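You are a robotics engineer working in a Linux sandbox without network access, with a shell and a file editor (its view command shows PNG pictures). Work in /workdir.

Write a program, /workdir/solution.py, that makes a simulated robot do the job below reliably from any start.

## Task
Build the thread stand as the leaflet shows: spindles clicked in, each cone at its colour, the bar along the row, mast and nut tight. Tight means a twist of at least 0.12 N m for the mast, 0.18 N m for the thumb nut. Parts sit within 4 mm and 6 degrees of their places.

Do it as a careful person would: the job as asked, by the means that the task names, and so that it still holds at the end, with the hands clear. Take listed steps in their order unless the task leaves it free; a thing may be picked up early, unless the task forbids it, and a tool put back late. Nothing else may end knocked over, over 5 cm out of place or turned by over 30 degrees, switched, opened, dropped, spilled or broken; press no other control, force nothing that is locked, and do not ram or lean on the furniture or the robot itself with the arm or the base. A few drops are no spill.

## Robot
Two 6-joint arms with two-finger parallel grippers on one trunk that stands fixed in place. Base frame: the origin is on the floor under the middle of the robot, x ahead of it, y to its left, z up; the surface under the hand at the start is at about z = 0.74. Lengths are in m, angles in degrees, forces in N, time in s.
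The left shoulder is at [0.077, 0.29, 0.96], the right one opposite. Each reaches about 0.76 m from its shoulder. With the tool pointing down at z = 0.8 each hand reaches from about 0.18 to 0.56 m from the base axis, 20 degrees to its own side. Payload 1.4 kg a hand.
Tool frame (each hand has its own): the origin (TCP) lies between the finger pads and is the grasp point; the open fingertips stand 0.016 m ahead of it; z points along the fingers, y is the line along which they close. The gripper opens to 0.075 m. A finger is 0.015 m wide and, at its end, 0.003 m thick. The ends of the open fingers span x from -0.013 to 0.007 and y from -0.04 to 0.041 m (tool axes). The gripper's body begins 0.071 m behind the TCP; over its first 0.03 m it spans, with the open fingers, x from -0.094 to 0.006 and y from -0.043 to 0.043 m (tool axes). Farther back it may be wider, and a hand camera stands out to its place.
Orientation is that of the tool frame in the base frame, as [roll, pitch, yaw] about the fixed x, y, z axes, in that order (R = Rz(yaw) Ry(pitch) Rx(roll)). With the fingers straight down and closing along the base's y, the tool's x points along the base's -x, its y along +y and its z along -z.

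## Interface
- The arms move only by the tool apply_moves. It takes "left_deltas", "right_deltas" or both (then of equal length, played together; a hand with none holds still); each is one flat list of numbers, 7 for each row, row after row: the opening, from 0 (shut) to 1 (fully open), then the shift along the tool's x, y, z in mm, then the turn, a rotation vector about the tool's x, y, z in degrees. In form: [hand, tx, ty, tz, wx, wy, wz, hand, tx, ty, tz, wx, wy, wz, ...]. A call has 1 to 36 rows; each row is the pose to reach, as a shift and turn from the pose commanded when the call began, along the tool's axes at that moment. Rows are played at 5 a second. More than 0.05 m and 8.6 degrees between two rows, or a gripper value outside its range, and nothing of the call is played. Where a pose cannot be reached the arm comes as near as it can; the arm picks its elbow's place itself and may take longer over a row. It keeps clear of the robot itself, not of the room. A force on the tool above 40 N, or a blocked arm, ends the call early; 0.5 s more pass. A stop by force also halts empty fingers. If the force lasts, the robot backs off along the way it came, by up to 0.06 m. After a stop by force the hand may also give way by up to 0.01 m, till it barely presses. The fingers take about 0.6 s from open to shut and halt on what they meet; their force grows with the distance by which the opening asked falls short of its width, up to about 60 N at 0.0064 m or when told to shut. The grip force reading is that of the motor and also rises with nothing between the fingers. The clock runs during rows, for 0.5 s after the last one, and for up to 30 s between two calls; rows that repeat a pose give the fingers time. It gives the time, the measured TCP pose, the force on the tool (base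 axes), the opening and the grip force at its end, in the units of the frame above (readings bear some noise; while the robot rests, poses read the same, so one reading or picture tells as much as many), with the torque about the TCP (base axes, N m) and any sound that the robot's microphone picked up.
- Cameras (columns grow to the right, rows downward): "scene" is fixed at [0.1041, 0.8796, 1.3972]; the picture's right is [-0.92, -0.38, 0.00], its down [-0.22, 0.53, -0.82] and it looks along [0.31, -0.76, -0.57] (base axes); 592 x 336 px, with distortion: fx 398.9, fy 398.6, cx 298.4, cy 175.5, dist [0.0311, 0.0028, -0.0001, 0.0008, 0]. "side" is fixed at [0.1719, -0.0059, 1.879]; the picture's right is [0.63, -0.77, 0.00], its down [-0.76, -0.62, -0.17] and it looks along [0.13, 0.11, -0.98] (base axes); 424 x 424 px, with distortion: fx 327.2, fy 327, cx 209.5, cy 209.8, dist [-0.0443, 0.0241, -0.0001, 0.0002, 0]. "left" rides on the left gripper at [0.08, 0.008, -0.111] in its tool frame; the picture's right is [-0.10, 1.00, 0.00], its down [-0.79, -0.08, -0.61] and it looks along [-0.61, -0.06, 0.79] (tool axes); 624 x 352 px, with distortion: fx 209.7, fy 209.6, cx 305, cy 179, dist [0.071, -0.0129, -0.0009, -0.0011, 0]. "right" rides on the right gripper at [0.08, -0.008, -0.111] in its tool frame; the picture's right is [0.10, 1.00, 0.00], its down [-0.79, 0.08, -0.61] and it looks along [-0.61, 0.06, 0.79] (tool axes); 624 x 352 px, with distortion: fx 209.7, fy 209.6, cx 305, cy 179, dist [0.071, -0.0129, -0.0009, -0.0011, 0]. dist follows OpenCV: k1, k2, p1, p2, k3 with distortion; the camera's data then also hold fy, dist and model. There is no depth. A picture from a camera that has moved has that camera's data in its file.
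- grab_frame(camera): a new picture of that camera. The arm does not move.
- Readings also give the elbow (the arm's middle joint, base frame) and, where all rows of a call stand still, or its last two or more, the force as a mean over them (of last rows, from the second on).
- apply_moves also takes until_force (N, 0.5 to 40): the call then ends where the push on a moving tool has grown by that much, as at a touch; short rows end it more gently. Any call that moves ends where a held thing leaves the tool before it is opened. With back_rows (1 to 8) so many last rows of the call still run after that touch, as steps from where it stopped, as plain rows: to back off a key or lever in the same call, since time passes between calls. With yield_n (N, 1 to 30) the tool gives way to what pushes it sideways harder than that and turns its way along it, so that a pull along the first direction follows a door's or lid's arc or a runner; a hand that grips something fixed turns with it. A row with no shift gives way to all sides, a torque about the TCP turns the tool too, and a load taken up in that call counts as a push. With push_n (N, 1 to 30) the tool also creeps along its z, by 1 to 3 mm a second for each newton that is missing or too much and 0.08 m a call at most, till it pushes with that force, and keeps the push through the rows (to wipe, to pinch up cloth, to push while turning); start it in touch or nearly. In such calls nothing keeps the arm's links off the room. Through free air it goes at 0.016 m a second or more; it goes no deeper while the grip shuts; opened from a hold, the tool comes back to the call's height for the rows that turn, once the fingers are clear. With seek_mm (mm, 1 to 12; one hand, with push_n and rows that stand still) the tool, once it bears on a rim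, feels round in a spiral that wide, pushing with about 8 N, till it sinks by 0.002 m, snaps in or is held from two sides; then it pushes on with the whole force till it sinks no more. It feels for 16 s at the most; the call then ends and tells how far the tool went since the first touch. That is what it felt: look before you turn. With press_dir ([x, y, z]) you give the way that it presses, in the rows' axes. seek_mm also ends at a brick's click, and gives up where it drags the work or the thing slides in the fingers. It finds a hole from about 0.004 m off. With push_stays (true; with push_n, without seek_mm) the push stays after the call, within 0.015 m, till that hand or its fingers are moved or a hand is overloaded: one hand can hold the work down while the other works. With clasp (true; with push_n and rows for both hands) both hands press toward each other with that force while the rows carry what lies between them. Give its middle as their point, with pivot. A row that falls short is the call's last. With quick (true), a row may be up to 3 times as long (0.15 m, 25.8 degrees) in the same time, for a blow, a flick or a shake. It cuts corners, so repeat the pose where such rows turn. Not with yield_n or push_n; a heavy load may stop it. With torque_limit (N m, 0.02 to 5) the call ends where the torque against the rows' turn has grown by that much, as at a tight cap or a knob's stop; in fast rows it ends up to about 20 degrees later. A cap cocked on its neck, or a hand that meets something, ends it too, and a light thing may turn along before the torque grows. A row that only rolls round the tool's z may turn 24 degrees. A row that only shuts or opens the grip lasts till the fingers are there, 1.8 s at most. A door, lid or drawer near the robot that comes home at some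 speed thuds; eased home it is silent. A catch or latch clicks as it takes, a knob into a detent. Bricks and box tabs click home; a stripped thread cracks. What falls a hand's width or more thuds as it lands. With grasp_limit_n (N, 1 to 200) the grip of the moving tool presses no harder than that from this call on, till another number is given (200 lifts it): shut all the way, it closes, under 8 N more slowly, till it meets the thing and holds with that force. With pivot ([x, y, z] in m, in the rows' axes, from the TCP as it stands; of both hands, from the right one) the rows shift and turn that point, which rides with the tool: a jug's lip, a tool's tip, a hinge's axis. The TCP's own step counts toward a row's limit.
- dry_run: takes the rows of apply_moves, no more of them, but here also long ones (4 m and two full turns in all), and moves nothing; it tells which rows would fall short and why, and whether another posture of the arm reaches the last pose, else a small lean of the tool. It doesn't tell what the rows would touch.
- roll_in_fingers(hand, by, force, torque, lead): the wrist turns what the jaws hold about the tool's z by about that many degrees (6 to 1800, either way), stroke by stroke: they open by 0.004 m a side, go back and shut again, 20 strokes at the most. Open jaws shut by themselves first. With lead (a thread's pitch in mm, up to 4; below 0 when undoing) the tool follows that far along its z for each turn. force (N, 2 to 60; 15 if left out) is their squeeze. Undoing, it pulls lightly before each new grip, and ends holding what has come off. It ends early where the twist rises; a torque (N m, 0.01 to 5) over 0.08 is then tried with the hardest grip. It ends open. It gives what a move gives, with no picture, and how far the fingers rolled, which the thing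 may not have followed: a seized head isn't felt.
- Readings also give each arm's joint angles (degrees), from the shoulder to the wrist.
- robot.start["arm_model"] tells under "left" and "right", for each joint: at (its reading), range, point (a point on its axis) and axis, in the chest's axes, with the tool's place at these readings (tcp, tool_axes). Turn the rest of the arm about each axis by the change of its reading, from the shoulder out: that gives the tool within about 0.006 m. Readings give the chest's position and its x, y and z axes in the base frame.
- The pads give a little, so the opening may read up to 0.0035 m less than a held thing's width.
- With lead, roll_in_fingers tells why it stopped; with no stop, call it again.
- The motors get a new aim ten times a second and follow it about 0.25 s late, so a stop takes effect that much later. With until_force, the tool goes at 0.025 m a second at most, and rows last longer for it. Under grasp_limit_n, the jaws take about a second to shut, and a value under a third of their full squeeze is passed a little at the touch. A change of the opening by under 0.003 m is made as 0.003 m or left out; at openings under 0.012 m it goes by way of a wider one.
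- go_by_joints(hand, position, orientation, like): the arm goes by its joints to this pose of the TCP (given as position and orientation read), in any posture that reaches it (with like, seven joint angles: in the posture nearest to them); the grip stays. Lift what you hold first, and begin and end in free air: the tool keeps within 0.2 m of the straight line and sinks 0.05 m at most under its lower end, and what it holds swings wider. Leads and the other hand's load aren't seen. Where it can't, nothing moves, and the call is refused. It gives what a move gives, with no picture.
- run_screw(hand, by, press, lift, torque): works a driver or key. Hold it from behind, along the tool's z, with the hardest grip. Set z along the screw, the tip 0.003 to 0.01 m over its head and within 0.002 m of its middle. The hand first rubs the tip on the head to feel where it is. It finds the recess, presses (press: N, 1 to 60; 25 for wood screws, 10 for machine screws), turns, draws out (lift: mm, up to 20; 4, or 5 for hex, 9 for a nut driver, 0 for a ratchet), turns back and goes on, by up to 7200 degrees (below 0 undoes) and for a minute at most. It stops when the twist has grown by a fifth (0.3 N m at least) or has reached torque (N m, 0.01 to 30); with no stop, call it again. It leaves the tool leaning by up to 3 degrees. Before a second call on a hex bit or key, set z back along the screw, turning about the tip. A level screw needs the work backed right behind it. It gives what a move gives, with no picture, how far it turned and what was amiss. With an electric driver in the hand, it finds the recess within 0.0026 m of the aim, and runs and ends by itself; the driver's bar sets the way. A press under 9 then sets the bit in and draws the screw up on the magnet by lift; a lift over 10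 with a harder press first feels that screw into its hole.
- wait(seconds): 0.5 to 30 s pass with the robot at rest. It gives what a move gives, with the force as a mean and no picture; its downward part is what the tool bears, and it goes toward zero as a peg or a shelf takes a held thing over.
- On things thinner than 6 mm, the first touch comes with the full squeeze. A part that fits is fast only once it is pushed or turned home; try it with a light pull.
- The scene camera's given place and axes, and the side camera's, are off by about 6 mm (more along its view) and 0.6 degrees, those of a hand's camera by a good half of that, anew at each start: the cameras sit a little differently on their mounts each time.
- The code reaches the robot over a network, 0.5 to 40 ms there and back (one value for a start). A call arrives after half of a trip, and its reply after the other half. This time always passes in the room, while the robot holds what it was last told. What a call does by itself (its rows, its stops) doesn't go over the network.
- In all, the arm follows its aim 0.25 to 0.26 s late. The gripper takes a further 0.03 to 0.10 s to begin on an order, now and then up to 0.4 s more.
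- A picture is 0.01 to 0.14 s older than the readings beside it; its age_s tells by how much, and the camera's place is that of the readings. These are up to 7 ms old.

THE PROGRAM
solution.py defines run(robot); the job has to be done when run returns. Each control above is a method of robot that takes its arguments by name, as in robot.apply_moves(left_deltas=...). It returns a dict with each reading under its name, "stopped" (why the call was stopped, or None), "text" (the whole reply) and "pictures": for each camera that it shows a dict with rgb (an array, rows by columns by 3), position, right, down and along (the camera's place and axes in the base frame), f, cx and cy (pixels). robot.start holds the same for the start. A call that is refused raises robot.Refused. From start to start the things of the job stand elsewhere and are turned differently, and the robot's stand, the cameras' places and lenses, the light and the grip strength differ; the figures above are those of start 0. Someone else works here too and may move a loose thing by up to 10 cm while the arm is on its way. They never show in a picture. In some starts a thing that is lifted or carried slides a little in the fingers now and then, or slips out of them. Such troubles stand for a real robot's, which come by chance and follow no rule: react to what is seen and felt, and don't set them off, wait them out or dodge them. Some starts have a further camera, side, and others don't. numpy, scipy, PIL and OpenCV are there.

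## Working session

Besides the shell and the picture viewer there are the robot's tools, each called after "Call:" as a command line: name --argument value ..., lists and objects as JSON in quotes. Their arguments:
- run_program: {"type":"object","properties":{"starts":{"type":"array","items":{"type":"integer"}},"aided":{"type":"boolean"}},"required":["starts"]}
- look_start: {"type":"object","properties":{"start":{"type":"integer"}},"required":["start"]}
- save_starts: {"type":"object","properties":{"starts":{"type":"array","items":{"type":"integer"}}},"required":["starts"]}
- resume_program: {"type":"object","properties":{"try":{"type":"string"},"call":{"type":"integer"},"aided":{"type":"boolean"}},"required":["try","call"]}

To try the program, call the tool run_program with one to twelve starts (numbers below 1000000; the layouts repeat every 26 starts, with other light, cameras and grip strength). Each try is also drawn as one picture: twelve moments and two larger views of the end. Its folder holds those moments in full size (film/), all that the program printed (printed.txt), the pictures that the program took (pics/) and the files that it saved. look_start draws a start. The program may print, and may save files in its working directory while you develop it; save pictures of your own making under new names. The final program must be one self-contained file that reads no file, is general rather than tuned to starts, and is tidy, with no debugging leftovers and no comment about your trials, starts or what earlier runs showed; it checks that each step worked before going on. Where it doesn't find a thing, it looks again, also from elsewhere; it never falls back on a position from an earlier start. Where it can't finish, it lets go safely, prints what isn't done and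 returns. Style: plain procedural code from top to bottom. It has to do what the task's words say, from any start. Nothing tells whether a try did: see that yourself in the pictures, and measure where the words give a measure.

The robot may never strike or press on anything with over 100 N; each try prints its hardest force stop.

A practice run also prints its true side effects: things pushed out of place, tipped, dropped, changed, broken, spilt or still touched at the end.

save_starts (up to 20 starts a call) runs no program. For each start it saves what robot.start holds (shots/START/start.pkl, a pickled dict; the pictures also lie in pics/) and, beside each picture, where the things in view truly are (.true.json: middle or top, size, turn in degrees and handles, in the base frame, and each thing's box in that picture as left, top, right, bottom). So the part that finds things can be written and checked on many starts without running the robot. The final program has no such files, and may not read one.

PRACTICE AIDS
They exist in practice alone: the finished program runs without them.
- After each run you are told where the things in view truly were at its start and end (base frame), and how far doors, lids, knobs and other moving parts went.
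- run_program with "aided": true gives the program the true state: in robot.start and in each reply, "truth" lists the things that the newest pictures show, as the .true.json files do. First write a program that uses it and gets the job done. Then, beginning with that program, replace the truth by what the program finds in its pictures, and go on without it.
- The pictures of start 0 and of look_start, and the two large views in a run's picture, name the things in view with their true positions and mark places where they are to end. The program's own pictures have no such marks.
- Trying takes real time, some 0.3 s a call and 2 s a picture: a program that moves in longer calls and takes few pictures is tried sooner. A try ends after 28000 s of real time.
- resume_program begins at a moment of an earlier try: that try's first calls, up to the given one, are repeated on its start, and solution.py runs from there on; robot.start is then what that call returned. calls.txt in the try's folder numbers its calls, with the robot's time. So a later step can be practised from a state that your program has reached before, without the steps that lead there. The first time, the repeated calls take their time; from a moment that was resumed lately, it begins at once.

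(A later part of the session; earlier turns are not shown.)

```bash
cd /workdir && cat src/g_*.py src/h_*.py
```

```text
# ---------------------------------------------------------------- survey and calibration

FIXED = 1e-6
ON_TABLE = np.array([8 * MM, 8 * MM, FIXED, FIXED, FIXED, 2 * DEG])
# Tool x, y, z, yaw and pitch (degrees) from which the left hand surveys its side; the right one mirrors them.
OUTLOOKS = np.array([(0.24, 0.47, 1.0, 0, 3), (0.32, 0.50, 0.99, -55, 22), (0.36, 0.30, 1.0, -10, 8),
                     (0.26, 0.24, 1.0, -5, 3), (0.26, 0.08, 1.02, -12, 12), (0.38, 0.10, 1.06, -25, 25),
                     (0.30, 0.0, 1.06, -75, 27), (0.30, 0.20, 0.98, 70, 14)])
WANTED = [('rack', None, 1), ('bar', None, 1), *(('cone', colour, 1) for colour in COLOURS), ('dish', None, 4),
          ('adapter', None, 4), ('nut', None, 1)]


def calibrate(views, reaches):
    """Fits joint offsets, camera mounts and the base's pose to these pictures; returns those that show the base."""
    base = world.base
    free = [(base.slack, [0.05, 0.05, FIXED, FIXED, FIXED, 6 * DEG]), (base.bias, 0.3)]
    sightings = [(view, [base]) for view in views]
    for arm in world.arms:
        free += [(arm.zero, 2.2 * DEG), (arm.shift, 10 * MM), (arm.camera.slack, [3.5 * MM] * 3 + [0.35 * DEG] * 3)]
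        sightings += [(view, fingers_of(arm, view.stances[arm.name].width)) for view in views if view.arm is arm][:2]
    free += [(view.stances[view.arm.name].play, PLAY) for view in views]
    found = fit(sightings, free, reaches)
    return [view for view in views if support(found, base, view) > 0.4]


def shows_base(view):
    return len(visible_edges(view, world.base, screens(view.arm, view.stances)).pixels) > 70


def find_base(views):
    """Finds the base plate in each arm's pictures and makes both arms agree on where it is."""
    world.base, anchors = None, []
    for arm in world.arms:
        own = [view for view in views if view.arm is arm]
        balance(arm, own)
        own.sort(key=lambda view: -table_pixels(view, 0)[1][(np.abs(GRID - [0.4, 0.04]) < [0.1, 0.25]).all(2)].clip(0, 1).sum())
        seen, view = max(((spot(chart([view]), 'base')[0], view) for view in own[:4]), key=lambda pair: pair[0].score)
        if seen.score < 0.15:
            raise Setback(f'the {arm.name} camera does not find the base')
        world.base = world.base or seen
        p, R, _ = frame(world.base)
        swing = yaw_of(R) - yaw_of(seen.R)
        foot = arm.point[0] + arm.shift
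        arm.zero[0] += swing * arm.axis[0, 2]
        arm.shift += p - foot - turn(swing * UP) @ (seen.place - foot)
        anchors.append(view)
        calibrate(anchors, (12, 6, 5, 4, 3, 2))
    return calibrate([view for view in views if shows_base(view)], (26, 6, 4, 3, 2))


def level(thing):
    """Takes over a thing's fitted place and heading, with the thing standing upright at its old height."""
    p, R, _ = frame(thing)
    put(thing, [p[0], p[1], thing.place[2]], turn(yaw_of(R) * UP))


def viewpoints(arm, target, distances, elevations, skews, margin):
    """The free postures with the target in the clear part of the picture, and the camera's place in each."""
    around, distance, elevation, skew, below = (values.ravel() for values in np.meshgrid(
        np.arange(0, 360, 15) * DEG, distances, np.array(elevations) * DEG, np.array(skews) * DEG, [14 * DEG, 25 * DEG]))
    eyes = target + distance[:, None] * np.c_[np.cos(elevation) * np.cos(around), np.cos(elevation) * np.sin(around),
                                              np.sin(elevation)]
    R = facing(around + np.pi + skew, 52.4 * DEG - elevation + below)
    q, ok = solve(arm, eyes - R @ arm.camera.place, R)
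    ok &= wrist_is_safe(q) & (q > arm.low + 3 * DEG).all(1) & (q < arm.high - 3 * DEG).all(1)
    ok[ok] = clearance(arm, q[ok], WIDEST, arm.load) > margin
    return q[ok], eyes[ok]


def look_from(arm, postures):
    """Takes a picture from each of these postures that can be reached, and parks the arm."""
    views = []
    for q in postures:
        try:
            travel(arm, q)
        except Setback as setback:
            print(f'a view is left out: {setback}')
            continue
        views.append(look(arm))
    park(arm)
    return views


def look_round(scatter):
    """Pictures of the whole table from above all that may stand on it."""
    for arm in sorted(world.arms, key=lambda arm: -abs(tool_pose(arm)[0][1])):
        park(arm)
    zone = make_thing('zone', [0.4, 0, TABLE])
    world.things.append(zone)
    views = []
    try:
        for arm in world.arms:
            side = np.sign(arm.point[0, 1])
            poses = OUTLOOKS + scatter * world.random.uniform(-1, 1, OUTLOOKS.shape) * [0.03, 0.06, 0, 15, 0]
            q, ok = solve(arm, poses[:, :3] * [1, side, 1], facing(poses[:, 3] * side * DEG, poses[:, 4] * DEG))
            views += look_from(arm, q[ok & (clearance(arm, q, WIDEST, arm.load) > 0.02)])
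    finally:
        world.things = [thing for thing in world.things if thing is not zone]
    return views


def look_closely(arm, target, count):
    """Pictures of a place from postures that differ as much as they can."""
    q, _ = viewpoints(arm, target, [0.24, 0.3], [35, 50, 65], [0], 0.035)
    chosen = [arm.q]
    for _ in range(min(count, len(q))):
        chosen.append(q[np.linalg.norm(q[:, None] - chosen, axis=2).min(1).argmax()])
    return look_from(arm, sorted(chosen[1:], key=lambda posture: posture[5]))


def refine(views, things):
    """Sharpens the places of things that stand on the table; returns how well the pictures bear each out."""
    sightings = [(view, things) for view in views]
    free = [(thing.slack, ON_TABLE) for thing in things] + [(view.stances[view.arm.name].play, PLAY) for view in views]
    found = fit(sightings, free, (5, 3, 2))
    for thing in things:
        level(thing)
    return [support(found, thing) for thing in things]


def fill_rack(views, rack, counts):
    """Finds out in which of the rack's holes the mast and the spindles stand."""
    holes = list(np.arange(-2, 3) * 45 * MM)
    for kind in ('mast', 'spindle'):
        rods = [make_thing(kind, [x, 0, 10 * MM], parent=rack) for x in holes] if counts[kind] else []
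        for rod in rods:
            found = fit([(view, [rod]) for view in views], [(rod.slack, [1.5 * MM] * 3 + [0.5 * DEG] * 3)], (3, 2))
            rod.score = support(found, rod)
            rod.slack[:] = 0
        say(kind, 'in rack', np.array([rod.score for rod in rods]))  # DEV
        for rod in sorted(rods, key=lambda rod: -rod.score)[:counts[kind]]:
            if rod.score > 0.4:
                world.things.append(rod)
                holes.remove(rod.place[0])


def is_placed(thing):
    return thing is not world.base and root_of(thing) is world.base


def take_stock(views):
    """Replaces what is known of the loose things by what these pictures show."""
    dev_snapshot('stock', views)  # DEV
    kept = [thing for thing in world.things if is_placed(thing) or thing.kind == 'rest' or any(thing is arm.load for arm in world.arms)]
    world.things = [world.base] + kept
    maps = chart(views)
    if refine(views, [world.base])[0] < 0.5:
        seen = spot(maps, 'base')[0]
        put(world.base, seen.place, seen.R)
        refine(views, [world.base])
    world.things += [leaflet for leaflet in spot(maps, 'leaflet') if leaflet.score > 0.6]
    loose = []
    for kind, colour, count in WANTED:
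        count -= sum(thing.kind == kind and thing.colour == colour for thing in kept)
        loose += [thing for thing in spot(maps, kind, colour, count, world.things + loose) if thing.score > 0.55]
    world.things += loose
    for thing, borne in zip(loose, refine(views, loose)):
        say('  ', thing.kind, thing.colour, place_of(thing) * 1000, 'score %.2f borne %.2f' % (thing.score, borne))  # DEV
        if borne < 0.3:
            world.things = [other for other in world.things if other is not thing]
        elif thing.kind == 'bar' and not things_of('rest'):
            world.things.append(make_thing('rest', [*thing.place[:2], TABLE], thing.R))
    for rack in things_of('rack'):
        fill_rack(views, rack, {'mast': 1 - len(things_of('mast')), 'spindle': 4 - len(things_of('spindle'))})


def first_survey(scatter):
    """Finds the base, calibrates both arms on it from afar and from close by, and finds all the parts."""
    world.things = [make_thing('zone', [0.4, 0, TABLE])]
    for arm in world.arms:
        arm.zero[:], arm.shift[:], arm.camera.slack[:] = 0, 0, 0
    views = look_round(scatter)
    world.things = []
    showing = calibrate(find_base(views), (3, 2, 1.5))
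    take_stock(views)
    close = [view for arm in world.arms for view in look_closely(arm, place_of(world.base), 4)]
    showing = calibrate(showing + [view for view in close if shows_base(view)], (10, 4, 2.5, 1.5, 1.5))
    if min(sum(view.arm is arm for view in showing) for arm in world.arms) < 3:
        raise Setback('the base is not seen well enough to calibrate the arms')
    say('calibrated', len(showing), [(a.zero / DEG, a.shift * 1000, a.camera.slack[:3] * 1000) for a in world.arms])  # DEV
    level(world.base)
    world.things = [thing for thing in world.things if thing.kind != 'rest']
    take_stock(views + close)
    world.calibrated = True


# ---------------------------------------------------------------- choosing arm, grip and heading


def handling(tip, width, hover, approach, rim, seat, release, dip, proof, pitches, force=200):
    return SimpleNamespace(tip=tip * MM, width=width * MM, hover=hover * MM, approach=approach * MM, rim=rim * MM,
                           seat=seat * MM, release=release * MM, dip=dip * MM, proof=proof * MM, force=force,
                           opening=min(WIDEST, (width + 20) * MM), pitches=np.arange(pitches[0], pitches[1] + 1, 5) * DEG)


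# Height of the fingertips on the part and its width there; how far above the part and above its rim the hand starts
# to look; heights of its foot over the table at the rim, on its seat and where it may be let go; how far it is dipped
# past the rim, and how far it has to go to count as entered; the fingers' pitches.
PARTS = {'mast': handling(190, 21, 50, 30, 29.5, 17.5, 17.5, 7.5, 3.8, (5, 60)),
         'spindle': handling(69, 7, 70, 40, 29.5, 17, 17, 9, 4.5, (5, 60)),
         'dish': handling(6.5, 20, 90, 40, 115, 33.5, 70, 15, 10, (-25, 60)),
         'adapter': handling(22, 31, 90, 40, 115, 48, 80, 15, 10, (-25, 60)),
         'cone': handling(75, 54, 70, 50, 91, 37.5, 37.5, 12, 6, (-20, 60), force=15),
         'bar': handling(2.5, 18, 80, 22, 247, 228.5, 228.5, 12, 7, (10, 45)),
         'nut': handling(5, 24, 90, 25, 247, 236.5, 240, 5, 1.5, (-25, 60))}
RODS = ('mast', 'spindle')
THREADED = ('mast', 'nut')
PAD = np.array([-1.5, 0, 9]) * MM
TURNS = np.arange(-110, 111, 10) * DEG
NO_WAY = 50.0


def make_grip(kind, arm, pitch, lean=0.0, draw=0.0):
    return SimpleNamespace(kind=kind, arm=arm, pitch=pitch, lean=lean, draw=draw, opening=PARTS[kind].opening + 1.2 * abs(draw),
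                           cost=(pitch / (25 * DEG) - 1) ** 2 + abs(draw) / (8 * MM))


def upright(grip):
    return make_grip(grip.kind, grip.arm, grip.pitch)


def grips(kind):
    """The ways to take a part. To stay off the robot's body, the hand may lean aside and draw the bar over as it shuts."""
    slants = [(0, 0)] + [(13 * DEG * side, draw * MM * side) for side in (1, -1) for draw in (7, 14)] * (kind == 'bar')
    return [make_grip(kind, arm, pitch, *slant) for arm in world.arms for pitch in PARTS[kind].pitches for slant in slants]


def planned_hold(kind, pitch, lean=0.0):
    """A part's foot and axes in the tool's axes when it is gripped upright with the fingers at this pitch."""
    R = turn([-lean, 0, 0]) @ facing(0, pitch)
    height = PARTS[kind].tip - 17 * MM * abs(lean) - (FINGER_EDGE[1:3] * [1, 0, 1] @ R[2]).min()
    return -R.T @ [-R[0] @ PAD, (height - 4 * MM) * np.tan(lean), height], R.T


def hold_of(part):
    (p, R, _), (p_tool, R_tool, _) = frame(part), frame(part.parent)
    return R_tool.T @ (p - p_tool), R_tool.T @ R


def tool_for(hold, foot, yaw, offset=np.zeros(3)):
    """The tool pose that has a held part upright with this heading, at an offset from a foot along its own axes."""
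    heading = turn(np.ravel(yaw)[:, None] * UP).reshape(np.shape(yaw) + (3, 3))
    R = heading @ hold[1].T
    return foot + apply(heading, offset) - R @ hold[0], R


def way_in(grip, rise):
    """The offset from which the hand comes down on a part."""
    return np.multiply.outer(rise, [np.tan(max(-grip.pitch, 0)), np.tan(grip.lean), 1]) + [0, grip.draw, 0]


def above(rises):
    return np.multiply.outer(rises, UP)


def column_costs(arm, hold, foot, yaws, offsets, width, ignore=()):
    """For each heading, how awkward it is to move the hand through these offsets from a foot."""
    q, ok = solve(arm, *tool_for(hold, foot, yaws[:, None], offsets))
    room = np.minimum(q - arm.low, arm.high - q).min((1, 2))
    ok = (ok & wrist_is_safe(q)).all(1) & (room > 2 * DEG)
    costs = np.full(len(yaws), np.inf)
    if ok.any():
        gaps = clearance(arm, q[ok].reshape(-1, 6), width, ignore=ignore, mind_other=False).reshape(-1, len(offsets)).min(1)
        costs[ok] = np.where(gaps < 2.5 * MM, np.inf, 5 * np.clip(1 - gaps / 0.016, 0, 1) ** 2 + (5 * DEG / room[ok]) ** 2
                             + (np.abs(q[ok, :, 4] - 90 * DEG).max(1) / (70 * DEG)) ** 2
                             + (np.abs(q[ok, :, 5]).max(1) / (130 * DEG)) ** 2 + (25 * DEG / q[ok, :, 2].min(1)) ** 2)
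    return costs


def headings(arm, kind, foot, row):
    """The headings that a part may be handled with; the bar has to lie along its row."""
    return yaw_of(frame(row)[1]) + np.array([0, np.pi]) if kind == 'bar' else bearing(arm, foot) + TURNS


def best(costs, yaws):
    return costs.min(), yaws[costs.argmin()]


def room_for(part, feet, yaws):
    """How far a part would be from all other things if it stood on each of these feet."""
    own = LOAD_BEADS[part.kind]
    centres = feet[:, None] + own[:, :3] @ turn(-above(yaws))
    return np.min([gaps_to(thing, centres, own[:, 3]).min(1) for thing in world.things if thing is not part], 0)


def picking(part, grip, spot=None):
    """The cost and the heading of the best way to take a part with this grip, where it is or at another spot."""
    grip = grip if spot is None else upright(grip)
    foot = place_of(spot or part)
    yaws = headings(grip.arm, part.kind, foot, spot or part)
    way = way_in(grip, [0, 0.025, 0.05, PARTS[part.kind].hover])
    costs = column_costs(grip.arm, planned_hold(part.kind, grip.pitch, grip.lean), foot, yaws, way, grip.opening + 4 * MM,
                         [part] + things_of('rest') * (part.kind == 'bar' and spot is None))
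    if way[:, :2].any():
        for offset in way[2:]:
            costs[room_for(part, foot + turn(above(yaws)) @ offset, yaws) < 3 * MM] = np.inf
    return best(costs, yaws)


def on_base(seat, height):
    p, R, _ = frame(world.base)
    return p + R @ (seat + height * UP)


def clockwise_runs(costs):
    """For each heading, over how many further headings the hand can turn clockwise."""
    runs = np.zeros(len(costs), int)
    for k in range(1, len(costs)):
        runs[k] = runs[k - 1] + 1 if np.isfinite(costs[k] + costs[k - 1]) else 0
    return runs


def placing(arm, kind, hold, seat):
    """The cost and the heading of the best way to bring a held part down to its seat."""
    data, foot = PARTS[kind], on_base(seat, 0)
    yaws = headings(arm, kind, foot, world.base)
    heights = np.linspace(data.release, data.rim + data.approach, 5)
    costs = column_costs(arm, hold, foot, yaws, above(heights), data.width + 16 * MM)
    if kind in THREADED:
        runs = clockwise_runs(column_costs(arm, hold, foot, yaws, above([data.rim - 8 * MM, data.rim + 0.02]), data.opening))
        costs += np.where(runs >= 6, 0.3 * np.clip(10 - runs, 0, 4), np.inf)
    elif data.release > data.seat:
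        costs += np.isinf(column_costs(arm, hold, foot, yaws, above([data.seat + 5 * MM]), data.width + 16 * MM))
    return best(costs, yaws)


def picking_costs(part, spot=None):
    return np.array([picking(part, grip, spot)[0] + grip.cost for grip in grips(part.kind)])


def placing_costs(kind, seat):
    return np.array([np.inf if grip.lean else placing(grip.arm, kind, planned_hold(kind, grip.pitch), seat)[0]
                     for grip in grips(kind)])


def stack_at(seat):
    return [thing for thing in world.things if thing.parent is world.base and abs(thing.place[0] - seat[0]) < 0.01]


def open_seats(kind):
    return [seat for seat in ([MIDDLE] if kind in ('mast', 'bar', 'nut') else SEATS)
            if all(thing.kind != kind for thing in stack_at(seat))]


def belongs(part, seat):
    return part.colour is None or SEATS[COLOURS.index(part.colour), 0] == seat[0]


def free_spots(part):
    """Places on the table with room for a part, the middle ones first."""
    x, y, yaws = (values.ravel() for values in np.meshgrid(
        np.arange(0.24, 0.6, 0.05), np.arange(-0.4, 0.46, 0.05), np.array([0, 45, 90, 135] if part.kind == 'bar' else [0]) * DEG))
    feet = np.c_[x, y, np.full(len(x), TABLE)]
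    ok = (room_for(part, feet, yaws) > 0.03) & (x - np.abs(np.cos(yaws)) * LOAD_BEADS[part.kind][-1, 0] > 0.2)
    return [make_thing(part.kind, feet[k], turn(yaws[k] * UP)) for k in np.argsort(np.hypot(x - 0.36, y)) if ok[k]]


def plan_relay(part, taking, bringing):
    """The grip and the free spot by which a part gets to where it can be taken to its seat."""
    options = []
    for spot in free_spots(part)[:40] * int(taking.min() < NO_WAY):
        standing = picking_costs(part, spot)
        cost = (taking + standing).min() + (standing + bringing).min()
        if cost < NO_WAY:
            options.append((cost, grips(part.kind)[(taking + standing).argmin()], spot))
        if len(options) == 6:
            break
    return min(options, key=lambda option: option[0])[1:] if options else None


def plan_next(kind):
    """Which part to take next, with which grip, for which seat, and where to set it down on the way, if need be."""
    dev_snapshot('plan', kind)  # DEV
    parts, seats = [part for part in things_of(kind) if not is_placed(part)], open_seats(kind)
    if not parts:
        raise Setback(f'no {kind} is in sight')
    taking, bringing = [picking_costs(part) for part in parts], [placing_costs(kind, seat) for seat in seats]
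    costs = np.array([[min((a + b).min(), NO_WAY) if belongs(part, seat) else 10 * NO_WAY
                       for seat, b in zip(seats, bringing)] for part, a in zip(parts, taking)])
    for i, j in sorted(zip(*linear_sum_assignment(costs)), key=lambda pair: (abs(seats[pair[1]][0]), costs[pair])):
        say('plan', kind, place_of(parts[i]) * 1000, seats[j][0], 'cost %.1f' % costs[i, j])  # DEV
        if costs[i, j] < NO_WAY:
            return parts[i], grips(kind)[(taking[i] + bringing[j]).argmin()], seats[j], None
        if belongs(parts[i], seats[j]) and kind not in RODS:
            relay = plan_relay(parts[i], taking[i], bringing[j])
            if relay:
                return parts[i], relay[0], seats[j], relay[1]
    raise Setback(f'no {kind} can be brought to its seat')


def plan_bar_ahead(bar):
    """The grip and the spot to which to move the bar now, if the cones would leave no room to take it later."""
    taking, bringing = picking_costs(bar), placing_costs('bar', MIDDLE)
    present = world.things
    world.things = present + [make_thing('cone', seat + PARTS['cone'].seat * UP, parent=world.base) for seat in SEATS]
    relay = plan_relay(bar, taking, bringing) if (picking_costs(bar) + bringing).min() > 7 else None
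    world.things = present
    return relay
```

```bash
cd /workdir && cat src/i_*.py
```

```text
# ---------------------------------------------------------------- taking and setting down

# Doubts about a pose, along and about the thing's own axes.
STANDING = np.array([8 * MM, 8 * MM, 3 * MM, 0.4 * DEG, 0.4 * DEG, 3 * DEG])
SEATED = np.array([0.4 * MM, 0.4 * MM, 0.7 * MM, 0.35 * DEG, 0.35 * DEG, 2 * DEG])
SETTLING = np.array([0.7 * MM, 0.7 * MM, 4 * MM, 1.5 * DEG, 1.5 * DEG, 4 * DEG])
HELD = np.array([2 * MM, 0.4 * MM, 1.3 * MM, 0.6 * DEG, 2 * DEG, 0.7 * DEG])


def doubt_of(thing):
    if thing.parent is None:
        return STANDING
    if not hasattr(thing.parent, 'kind'):
        return HELD
    return SEATED if thing.home or thing.kind in RODS else SETTLING


def measure(arm, views, things, reach=9):
    """Fits things to pictures, with the arm where it is read now; returns how well the newest ones bear out the last."""
    newest = [view for view in views if view.stances[arm.name] is arm.stance]
    sightings = [(view, [thing for thing in things if thing is not arm.load or view.stances[arm.name] is arm.stance])
                 for view in views]
    free = [(thing.slack, doubt_of(thing)) for thing in things] + [(thing.bias, 0.3) for thing in things]
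    free += [(view.stances[view.arm.name].play, PLAY * (1 if view.arm is arm else 5)) for view in views
             if view.stances[view.arm.name] is not arm.stance]
    found = fit(sightings, free, (reach, 4, 2.5, 1.5, 1.5))
    say('   borne', ' '.join('%s %s' % (t.kind, '/'.join('%.2f' % support(found, t, v) for v in newest)) for t in things))  # DEV
    borne = [max(support(found, thing, view) for view in newest) for thing in things]
    first = things[0]
    if first.parent is None and (np.hypot(*first.slack[:2]) > 0.018 or borne[0] < 0.35 and in_sight(found, first, newest)):
        raise Setback(f'the {first.kind} is not where it was')
    return borne[-1]


def carriers_of(part):
    """What a part stands on, from the table up."""
    if part.parent is world.base:
        return [world.base] + [thing for thing in stack_at(part.place) if thing is not part]
    return [part.parent] if part.parent else []


def sight(arm, part, views, reach=9):
    """Adds a picture to the views and locates a standing part in them."""
    views.append(look(arm))
    if measure(arm, views[-3:], carriers_of(part) + [part], reach) < 0.3:
        raise Setback(f'the {part.kind} is not where it was')


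def upright_foot(part):
    """Where a part's foot would be if it stood upright under the place that is gripped."""
    p, R, _ = frame(part)
    return p + (R[:, 2] - UP) * PARTS[part.kind].tip


def row_heading(kind, row, yaw):
    """A heading, turned into line with a row where the part has to lie along it."""
    return yaw + (yaw_of(frame(row)[1]) - yaw + np.pi / 2) % np.pi - np.pi / 2 if kind == 'bar' else yaw


def go_to(arm, place, R, opening=None):
    q, ok = solve(arm, place, R)
    if not ok:
        raise Setback(f'the place is beyond the reach of the {arm.name} arm')
    park(other_arm(arm))
    travel(arm, q, opening)


def reach_for(part, grip, yaw, hover):
    """Brings the open fingers round a part, correcting by sight on the way down."""
    arm, hold, views = grip.arm, planned_hold(part.kind, grip.pitch, grip.lean), []

    def goal(rise):
        return tool_for(hold, upright_foot(part), row_heading(part.kind, part, yaw), way_in(grip, rise))

    go_to(arm, *goal(hover), grip.opening)
    sight(arm, part, views, 18)
    say('  at hover', (tool_pose(arm)[0] - goal(hover)[0]) * 1000)  # DEV
    slide(arm, *goal(0.03))
    sight(arm, part, views)
    say('  at 30', (tool_pose(arm)[0] - goal(0.03)[0]) * 1000)  # DEV
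    for _ in range(3):
        settle_at(arm, *goal(0.0), step=4 * MM)
        sight(arm, part, views)
        say('  at 0', (tool_pose(arm)[0] - goal(0.0)[0]) * 1000, root_of(part).slack[:3] * 1000)  # DEV
        if np.linalg.norm(tool_pose(arm)[0] - goal(0.0)[0]) < 1.8 * MM:
            break
    return views


def has_hold(arm, kind):
    return abs(arm.width + 0.7 * MM - PARTS[kind].width) < 4 * MM


def grasp(arm, kind):
    set_fingers(arm, 0, PARTS[kind].force)
    if not has_hold(arm, kind):
        set_fingers(arm, PARTS[kind].opening)
        raise Setback(f'the fingers did not close on the {kind}')


def attach(part, arm):
    """From now on the part rides with the tool, lined up between the pads."""
    (p, R, _), (p_tool, R_tool, _) = frame(part), frame(arm)
    tip, across = PARTS[part.kind].tip, np.array([0.0, 1.0, 0.0])
    axis = unit(R_tool.T @ R[:, 2] * (1 - across))
    part.origin = make_thing(part.kind, p, R)
    part.parent, part.R = arm, np.array([np.cross(across, axis), across, axis]).T
    part.place = R_tool.T @ (p + R[:, 2] * tip - p_tool) * (1 - across) - axis * tip
    part.pivot, part.slack[:] = (tip + 5 * MM) * UP, 0
    arm.load = part


def take(part, grip):
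    """Lifts a part and measures how it sits in the fingers."""
    arm, yaw = grip.arm, picking(part, grip)[1]
    say('TAKE', part.kind, part.colour, arm.name, 'pitch %.0f lean %.0f draw %.0f yaw %.0f' % (grip.pitch / DEG, grip.lean / DEG, grip.draw * 1000, yaw / DEG))  # DEV
    reach_for(part, grip, yaw, PARTS[part.kind].hover)
    grasp(arm, part.kind)
    carriers = carriers_of(part)
    attach(part, arm)
    for thing in carriers:
        level(thing)
    p, R = tool_pose(arm)
    slide(arm, p + turn(yaw * UP) @ (way_in(grip, PARTS[part.kind].hover) - way_in(grip, 0.0)), R)
    if not has_hold(arm, part.kind) or measure(arm, [look(arm)], [part], 14) < 0.3:
        raise Setback(f'the {part.kind} did not come along')
    say('  held', arm.width, part.slack[:3] * 1000, part.slack[3:] / DEG)  # DEV


def let_go(part, place, R, parent=None):
    """Opens the fingers, and notes where the part is expected to be."""
    arm = part.parent
    set_fingers(arm, min(WIDEST, PARTS[part.kind].width + 14 * MM))
    put(part, place, R, parent)
    part.pivot, arm.load = np.zeros(3), None


def rise(arm, height):
    p, R = tool_pose(arm)
    slide(arm, p + height * UP, R)


def set_down(part, spot):
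    """Sets the held part down on a spot, feeling for the ground."""
    arm, data, hold, foot = part.parent, PARTS[part.kind], hold_of(part), place_of(spot)
    say('SET DOWN', part.kind, foot * 1000)  # DEV
    yaws = headings(arm, part.kind, foot, spot)
    cost, yaw = best(column_costs(arm, hold, foot, yaws, above([0.003, 0.025, 0.05, data.hover]), data.width + 16 * MM), yaws)
    if np.isinf(cost):
        raise Setback(f'there is no room to set the {part.kind} down')
    go_to(arm, *tool_for(hold, foot + data.hover * UP, yaw))
    settle_at(arm, *tool_for(hold, foot + 0.018 * UP, yaw))
    slide(arm, *tool_for(hold, foot - 6 * MM * UP, yaw), step=2 * MM, free=False)
    say('  down', (place_of(part) - foot) * 1000, arm.wrench)  # DEV
    let_go(part, foot, turn(yaw * UP))
    rise(arm, data.hover)


# ---------------------------------------------------------------- putting parts on their seats

GAP = 3.5 * MM
# Offsets along and across the heading that are tried till a part goes in.
SEARCH = np.array([(0, 0), (0, 0), (1.4, 0), (-1.4, 0), (0, 1.3), (0, -1.3), (2.8, 0), (-2.8, 0)]) * MM
STEERING = [1, 3, 4]
TIGHT = {'mast': 0.12, 'nut': 0.18}


def on_axis(seat, height):
    """The point at a height over the table on the axis of a seat, or of the rod that stands in it."""
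    if not stack_at(seat):
        return on_base(seat, height)
    rod = next(thing for thing in stack_at(seat) if thing.kind in RODS)
    p, R, _ = frame(rod)
    return p + R[:, 2] * (height - rod.place[2])


def post_watcher(part, seat):
    """Takes the other hand to where its camera sees the seat from the side; returns the arms that can look."""
    arm, rim = part.parent, on_axis(seat, PARTS[part.kind].rim)
    watcher = other_arm(arm)
    q, eyes = viewpoints(watcher, rim, [0.2, 0.25, 0.32, 0.4], [15, 28, 42], [-30, 0, 30], 0.03)
    sights = eyes - rim
    merit = np.linalg.norm(np.cross(unit(sights), unit(place_of(arm.camera) - rim)), axis=1) ** 2 / np.linalg.norm(sights, axis=1)
    merit *= np.abs(np.cross(unit(sights), frame(part)[1][:, 0])[:, 2]) + 0.5
    blockers = [blocker for blocker in screens(watcher, stances_now())
                if not any(blocker[0] is thing for thing in [part] + stack_at(seat))]
    points = rim + above([0.002, 0.012, 0.024])
    clear = [k for k in np.argsort(-merit)[:80] if not hidden(points, eyes[k], blockers).any()]
    for k in clear[:3]:
        try:
            travel(watcher, q[k], WIDEST)
            say('  watcher', sights[k] * 1000, 'merit %.1f' % merit[k], len(q))  # DEV
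            return [arm, watcher]
        except Setback as setback:
            print(f'a view is left out: {setback}')
    return [arm]


def observe(part, seat, lookers, earlier):
    """Measures the held part and its seat; returns the way from the part's foot to the rim."""
    arm = part.parent
    views = [look(looker) for looker in lookers]
    borne = measure(arm, earlier + views, [world.base] + stack_at(seat) + [part], 9 if earlier else 16)
    if borne < 0.3 or not has_hold(arm, part.kind):
        raise Setback(f'the {part.kind} is not seen in the fingers')
    earlier += views[:1] * (not earlier)
    return on_axis(seat, PARTS[part.kind].rim) - place_of(part)


def foot_motions(part):
    """How the held part's foot moves with the shoulder and with the two wrist joints."""
    arm = part.parent
    _, _, axes, points = chain(arm, arm.q + arm.zero)
    return jacobian(place_of(part) - arm.shift, axes, points)[:3, STEERING]


def line_up(part, seat, yaw, offset, lookers, earlier):
    """Steers the part's foot to just over the rim, so that the shoulder alone can lower it in; returns the gap."""
    arm = part.parent
    for count in range(7):
        way = observe(part, seat, lookers, earlier) + turn(yaw * UP)[:, :2] @ offset
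        motions = foot_motions(part)
        slope = motions[:, 0] / motions[2, 0]
        miss, gap = np.linalg.norm(way - slope * way[2]), -way[2]
        heading = row_heading(part.kind, world.base, yaw)
        askew = turn_between(frame(part)[1], turn(heading * UP))[:3 if part.kind == 'bar' else 2]
        say('  way', way * 1000, 'miss %.2f' % (miss * 1000), 'askew', askew / DEG, 'hold', part.slack[:3] * 1000, part.slack[3:] / DEG)  # DEV
        if gap > 0.014 or miss > 4.5 * MM or (np.linalg.norm(askew) > 1.6 * DEG and count < 3):
            slide(arm, *tool_for(hold_of(part), place_of(part) + way + 9 * MM * slope, heading), step=4 * MM)
        elif miss > (0.5 + 0.1 * count) * MM * (3 if part.kind == 'cone' else 1) or gap < 1 * MM or gap > 10 * MM:
            change = np.zeros(6)
            change[STEERING] = np.linalg.solve(motions, way + GAP * slope)
            nudge(arm, change)
        else:
            return gap
    raise Miss(f'the {part.kind} cannot be lined up')


def dip(part, gap):
    """Lowers the part to the rim by the shoulder alone, and from there straight down."""
    arm, change = part.parent, np.zeros(6)
    change[1] = -(gap + MM) / foot_motions(part)[2, 0]
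    goal = tool_pose(arm)[0][2] - gap - PARTS[part.kind].dip
    glide(arm, arm.q + np.linspace(0, 1, 6)[1:, None] * change, free=False)
    p, R = tool_pose(arm)
    slide(arm, p + (goal - p[2]) * UP, R, step=1.5 * MM, free=False)


def insert(part, seat):
    """Brings the held part to its seat and gets it started there."""
    arm, data, earlier = part.parent, PARTS[part.kind], []
    level(world.base)
    cost, yaw = placing(arm, part.kind, hold_of(part), seat)
    say('ASSEMBLE', part.kind, seat[0], 'yaw %.0f cost %.1f' % (yaw / DEG, cost))  # DEV
    if np.isinf(cost):
        raise Setback(f'the {part.kind} cannot be brought to its seat in this hold')
    go_to(arm, *tool_for(hold_of(part), on_axis(seat, data.rim + data.approach), yaw))
    lookers = post_watcher(part, seat)
    for _ in SEARCH:
        offset, part.dips = SEARCH[part.dips % len(SEARCH)], part.dips + 1
        dip(part, line_up(part, seat, yaw, offset, lookers, earlier))
        way = observe(part, seat, lookers, earlier)
        say('  DIPPED', part.kind, offset * 1000, way * 1000, arm.wrench[:3])  # DEV
        if way[2] > data.proof and np.hypot(*way[:2]) < (8 if part.kind == 'cone' else 3.5) * MM:
            part.entered, part.yaw = True, row_heading(part.kind, world.base, yaw)
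            world.heard.clear()
            return
        rise(arm, max(way[2], 0) + 9 * MM)
    raise Miss(f'the {part.kind} does not go in')


def height_of(part):
    return place_of(part)[2] - place_of(world.base)[2]


def lower(part, seat, height):
    """Lowers the part along its seat's axis in short stages, till it is at a height or is held up."""
    arm, now = part.parent, height_of(part)
    for stage in np.linspace(now, height, int(abs(now - height) / 0.025) + 2)[1:]:
        slide(arm, *tool_for(hold_of(part), on_axis(seat, stage), part.yaw), step=3 * MM, free=False)
        say('  lowered to %.1f' % (stage * 1000), (place_of(part) - on_axis(seat, stage)) * 1000, arm.wrench[:3])  # DEV
        if height_of(part) - stage > 5 * MM:
            break


def lowest_release(part, seat):
    """How far down the hand has room to take a part that slides along a spindle."""
    arm, data = part.parent, PARTS[part.kind]
    heights = np.linspace(data.release, data.seat, 8)
    q, ok = solve(arm, *tool_for(hold_of(part), on_axis(seat, 0) + above(heights), part.yaw))
    ok &= clearance(arm, q, data.width + 16 * MM) > 3 * MM
    return heights[max(np.cumprod(ok).sum() - 1, 0)]


def press_in(arm):
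    """Pushes a spindle down harder and harder till it clicks."""
    q = arm.q
    for force in (14, 21, 27, 32, 37, 42):
        if world.heard:
            break
        play(arm, [at_ease(arm, q) + yield_under(arm, q, -force * UP)] * 4)
        say('  press', force, arm.wrench, world.heard)  # DEV
    glide(arm, np.linspace(arm.q, q, 4)[1:], free=False)
    return bool(world.heard)


def withstands_pull(arm):
    """Pulls lightly at the held part and feels whether it stays where it is."""
    q, (p, R) = arm.q, tool_pose(arm)
    slide(arm, p + 10 * MM * UP, R, step=2 * MM, free=False)
    firm = tool_pose(arm)[0][2] - p[2] < 5 * MM
    say('  pull', (tool_pose(arm)[0] - p) * 1000, arm.wrench[:3])  # DEV
    if firm:
        glide(arm, np.linspace(arm.q, q, 4)[1:], free=False)
    return firm


def swing(arm, hold, foot, first, last, **how):
    """Takes the hand round a part's axis from one heading to another."""
    follow(arm, *tool_for(hold, foot, np.linspace(first, last, int(abs(last - first) / (6 * DEG)) + 2)[1:]), **how)


def start_thread(part, seat):
    """Turns the held part clockwise under a light push, as far as the hand has room."""
    arm, hold, foot = part.parent, hold_of(part), on_axis(seat, height_of(part))
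    yaws = part.yaw - np.arange(12) * 10 * DEG
    costs = column_costs(arm, hold, foot, yaws, above([0, 0.025]), PARTS[part.kind].opening)
    part.yaw = yaws[np.cumprod(np.isfinite(costs[1:])).sum()]
    swing(arm, hold, foot, yaws[0], part.yaw, force=-3 * UP, free=False)
    play(arm, [at_ease(arm, arm.q)])
    say('  first stroke %.0f' % ((yaws[0] - part.yaw) / DEG), (place_of(part) - foot) * 1000, arm.wrench)  # DEV


def fasten(part, seat):
    """Takes an entered part as far as it goes in this grip; returns whether it may be let go."""
    arm, data = part.parent, PARTS[part.kind]
    park(other_arm(arm))
    if part.kind in THREADED:
        start_thread(part, seat)
        return withstands_pull(arm)
    if part.kind == 'spindle':
        lower(part, seat, data.seat + 1.5 * MM)
        return press_in(arm) or withstands_pull(arm)
    release = lowest_release(part, seat)
    lower(part, seat, release - 1.5 * MM)
    return height_of(part) < max(release + 5 * MM, data.rim - 0.03)


def withdraw(part, seat):
    """Leaves the part on its seat and lifts the hand clear."""
    arm, data = part.parent, PARTS[part.kind]
    clear = data.rim + data.approach - height_of(part)
    height = (data.seat + height_of(part)) / 2 if part.kind in THREADED else data.seat
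    let_go(part, on_base(seat, height), frame(world.base)[1], world.base)
    rise(arm, clear)


def check_seated(arm, part):
    """Looks whether a part sits where it belongs, if need be from elsewhere; if not, it counts as lost."""
    part.place[2] = PARTS[part.kind].seat
    for again in (False, True):
        part.slack[:] = 0
        views = look_closely(arm, place_of(part), 2) if again else []
        views.append(look(arm))
        borne = measure(arm, views, carriers_of(part) + [part], 12)
        say('  SEATED', part.kind, part.slack[:3] * 1000, part.slack[3:] / DEG)  # DEV
        level(world.base)
        if borne > 0.3 and np.abs(part.slack[:3]).max() < 3.5 * MM and np.abs(part.slack[3:]).max() < 5 * DEG:
            part.home, part.slack[:] = True, 0
            return
    world.things = [thing for thing in world.things if thing is not part]
    raise Setback(f'the {part.kind} is not on its seat')


def assemble(part, seat):
    """Brings the held part to its seat and leaves it there."""
    arm = part.parent
    if not part.entered:
        insert(part, seat)
    if not fasten(part, seat):
        part.entered = False
        rise(arm, PARTS[part.kind].rim + 0.02 - height_of(part))
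        raise Miss(f'the {part.kind} has not taken hold')
    withdraw(part, seat)
    if part.kind not in THREADED:
        check_seated(arm, part)


def plan_strokes(part):
    """The grip, and the first and last heading, of the longest easy strokes round a threaded part."""
    options = []
    for grip in grips(part.kind):
        yaws = bearing(grip.arm, place_of(part)) + TURNS
        costs = column_costs(grip.arm, planned_hold(part.kind, grip.pitch), on_base(MIDDLE, PARTS[part.kind].seat), yaws,
                             above([0.001, 0.02, 0.045]), grip.opening, [part])
        options += [(costs[first - span:first + 1].max() + grip.cost / 2 - 0.3 * span, grip, yaws[first], yaws[first - span])
                    for span in range(4, 15) for first in range(span, len(yaws))]
    cost, *plan = min(options, key=lambda option: option[0])
    if np.isinf(cost):
        raise Setback(f'there is no room to turn the {part.kind}')
    return plan


def tighten(part):
    """Screws a part down stroke by stroke, till it has twice resisted the hardest grip."""
    level(world.base)
    grip, first, last = plan_strokes(part)
    arm, hold = grip.arm, planned_hold(part.kind, grip.pitch)
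    say('TIGHTEN', part.kind, arm.name, 'pitch %.0f from %.0f to %.0f' % (grip.pitch / DEG, first / DEG, last / DEG))  # DEV
    views, resisted = reach_for(part, grip, first, 0.04), 0
    for _ in range(int(10 * 2 * np.pi / (first - last))):
        grasp(arm, part.kind)
        swing(arm, hold, upright_foot(part), first, last, free=False)
        twist = arm.wrench[5]
        say('  stroke', arm.wrench, arm.width, 'z %.1f' % (part.slack[2] * 1000), world.heard)  # DEV
        resisted = resisted + 1 if twist > TIGHT[part.kind] + 0.04 else 0
        set_fingers(arm, PARTS[part.kind].width + 16 * MM)
        if resisted == 2:
            rise(arm, 0.035)
            return check_seated(arm, part)
        swing(arm, hold, upright_foot(part), last, first)
        sight(arm, part, views)
        settle_at(arm, *tool_for(hold, upright_foot(part), first), tolerance=1.8 * MM)
    raise Setback(f'the {part.kind} does not get tight')
```

```bash
cd /workdir && cat src/j_*.py src/x_*.py; cat build.py; cat rp.py
```

```text
# ---------------------------------------------------------------- the job

ORDER = ['mast', 'spindle', 'dish', 'adapter', 'cone', 'bar', 'nut']
PATIENCE = 20


def held_part():
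    return world.arms[0].load or world.arms[1].load


def back_off(arm):
    """Frees a hand after a setback and lifts it clear; a part that is still in the fingers stays there."""
    part = arm.load
    if part and not has_hold(arm, part.kind):
        world.things, arm.load = [thing for thing in world.things if thing is not part], None
    if arm.load and arm.load.entered:
        return
    if not arm.load and arm.opening == 0:
        set_fingers(arm, min(WIDEST, max(arm.width, PARTS[part.kind].width if part else 0) + 16 * MM))
    for _ in range(7):
        p, R = tool_pose(arm)
        if clearance(arm, arm.q[None], arm.width, arm.load, mind_other=False)[0] > 0.016 or not solve(arm, p + 0.02 * UP, R, arm.q)[1]:
            break
        rise(arm, 0.02)


def recover(setback):
    for arm in world.arms:
        back_off(arm)
    part = held_part()
    if world.calibrated and not (part and (part.entered or isinstance(setback, Miss))):
        take_stock(look_round(1))


def advance(kind):
    """Does the next thing that the parts of a kind need."""
    dev_snapshot('advance', kind)  # DEV
    part = held_part()
    loose = [thing for thing in things_of(kind) if is_placed(thing) and not thing.home]
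    if loose:
        return tighten(loose[0]) if kind in THREADED else check_seated(world.arms[0], loose[0])
    if not part:
        bar = things_of('bar') if kind == 'cone' and len(open_seats(kind)) == 4 else []
        relay = plan_bar_ahead(bar[0]) if bar else None
        part, grip, seat, spot = (bar[0], relay[0], MIDDLE, relay[1]) if relay else plan_next(kind)
        part.seat, part.spot, part.tries = seat, spot, 0
        take(part, grip)
    part.tries += 1
    if part.spot or (part.tries > 3 and not part.entered and part.kind not in RODS):
        set_down(part, part.spot or part.origin)
    else:
        assemble(part, part.seat)


def undone():
    return [kind for kind in ORDER if open_seats(kind) or not all(thing.home for thing in things_of(kind))]


def stand_clear():
    """Lets go of what is still held, where it is safe, and takes both hands away."""
    part = held_part()
    if part and part.entered:
        withdraw(part, part.seat)
    elif part:
        set_down(part, part.origin)
    for arm in world.arms:
        park(arm)


def set_up(robot):
    world.robot, world.heard, world.random = robot, [], np.random.default_rng(0)
    world.arms = make_arm('left'), make_arm('right')
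    world.trunk, world.base = make_thing('trunk', [0, 0, TABLE]), None
    world.things, world.calibrated = [], False
    for arm in world.arms:
        mount_camera(arm)


def run(robot):
    set_up(robot)
    dev_resume(robot)  # DEV
    setback, setbacks = None, 0
    while undone() and setbacks < PATIENCE:
        try:
            if setback:
                recover(setback)
            setback = None
            if not world.calibrated:
                first_survey(min(setbacks, 1))
            advance(undone()[0])
        except (Setback, robot.Refused) as trouble:
            print(f'{undone()[0]}: {trouble}')
            setback, setbacks = trouble, setbacks + 1
            if setbacks > DEV.patience: return  # DEV
    for _ in range(3):
        try:
            for arm in world.arms * bool(setback):
                back_off(arm)
            stand_clear()
            break
        except (Setback, robot.Refused) as trouble:
            print(f'clearing the hands: {trouble}')
            setback = trouble
    print('not done: ' + ', '.join(undone()) if undone() else 'the thread stand is built')


import pickle, time, traceback, io, builtins, weakref, os, zlib
np.set_printoptions(precision=2, suppress=True, linewidth=220)
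TEXT, PICS = [], {}
DEV = SimpleNamespace(on=True, echo=False, patience=6, pics=0, resume=None)


class Snap(pickle.Pickler):
    def persistent_id(self, obj):
        e = PICS.get(id(obj))
        if e and e[1]() is obj: return e[0]
        if obj is world.robot: return 'robot'


def dev_snapshot(tag, *what):
    if DEV.on:
        f = io.BytesIO(); Snap(f).dump((world, what))
        with open('log.pkl', 'ab') as o: pickle.dump((tag, getattr(world, 'calls', 0), f.getvalue()), o)


def dev_resume(robot):
    pass


def flush():
    say('cpu', time.process_time())


def dev_reply(r):
    world.calls = getattr(world, 'calls', 0) + 1
    t = ' | '.join(l for l in r['text'].split('\n') if not l.startswith(('left_', 'right_', 'chest', 'clock')) and 'joints allow' not in l)
    if r['stopped'] or 'reach' in t or 'heard' in t:
        say('!!', t[:200])


def dev_look(view, reply):
    world.calls = view.call = getattr(world, 'calls', 0) + 1
    view.truth = reply.get('truth')
    PICS[id(view.rgb)] = (DEV.pics, weakref.ref(view.rgb)); DEV.pics += 1
    if view.truth and DEV.on:
        with open('truth.pkl', 'ab') as o: pickle.dump((world.calls, view.truth), o)


def say(*a):
    line = '%4d %6.1f ' % (getattr(world, 'calls', 0), getattr(world, 'clock', 0)) + ' '.join(str(x) for x in a)
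    if DEV.on:
        with open('log.txt', 'a') as o: o.write(line + '\n')
    if DEV.echo: builtins.print(line)


def print(*a):
    say('PRINT', *a)
import sys,glob,os,re
mode=sys.argv[1]
files=sorted(glob.glob('/workdir/src/*.py'))
if mode=='final':
    src=''.join(open(f).read() for f in files if 'x_dev' not in f)
    src=''.join(l for l in src.splitlines(True) if not l.rstrip().endswith('# DEV'))
else:
    src=''.join(open(f).read() for f in files)
    if len(sys.argv)>2: src+=open(sys.argv[2]).read()
    else: src+='\nmain = run\n'
    src+='''

def run(robot):
    try: main(robot)
    except BaseException: say(traceback.format_exc()); raise
    finally: flush()
'''
compile(src,'solution.py','exec')
open('/workdir/solution.py','w').write(src);print(len(src.splitlines()),'lines')
"replay of snapshots"
import sys,pickle,io,glob,os,numpy as np,cv2
from off import *
def many(p):
    out=[];f=open(p,'rb')
    while True:
        try:out.append(pickle.load(f))
        except EOFError:return out
class Run:
    def __init__(s,name,S=None):
        s.dir='/workdir/runs/'+name;s.S=S or load('abcdefghijx');s.S.DEV.on=False
        s.log=many(s.dir+'/log.pkl')
        if isinstance(s.log[0],list):s.log=s.log[0]
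        s.files=sorted((f for f in glob.glob(s.dir+'/pics/*.png') if not os.path.basename(f).startswith('000')),key=lambda f:int(os.path.basename(f).split('_')[0]))
        s.cache={}
        s.start=None
    def pic(s,i):
        if i not in s.cache:s.cache[i]=cv2.imread(s.files[i])[...,::-1].copy()
        return s.cache[i]
    def get(s,tag,call,k=0):
        c=[e for e in s.log if e[0]==tag and e[1]>=call];e=c[k]
        run=s
        class U(pickle.Unpickler):
            def persistent_load(self,i): return None if i=='robot' else run.pic(i)
        w,what=U(io.BytesIO(e[2])).load()
        s.S.world.__dict__.clear();s.S.world.__dict__.update(w.__dict__);s.call=e[1]
        return what
    def calls(s,tag,a=0,b=1e9): return [e[1] for e in s.log if e[0]==tag and a<=e[1]<=b]
def around(S,view,found,point,half=(60,60),s=4,text=''):
    eye,axes,_=S.frame(view.arm.camera,view.stances);u=S.project(view.arm,(point-eye)@axes)
    H,W=view.rgb.shape[:2];x,y=W-1-u[0],H-1-u[1]
    x=int(np.clip(x-half[0],0,W-2*half[0]));y=int(np.clip(y-half[1],0,H-2*half[1]))
    return overlay(S,view,found,s,(x,y,2*half[0],2*half[1]),text)
def show(ims,cols): cv2.imwrite('/workdir/v/a.png',mont(ims,cols))
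```

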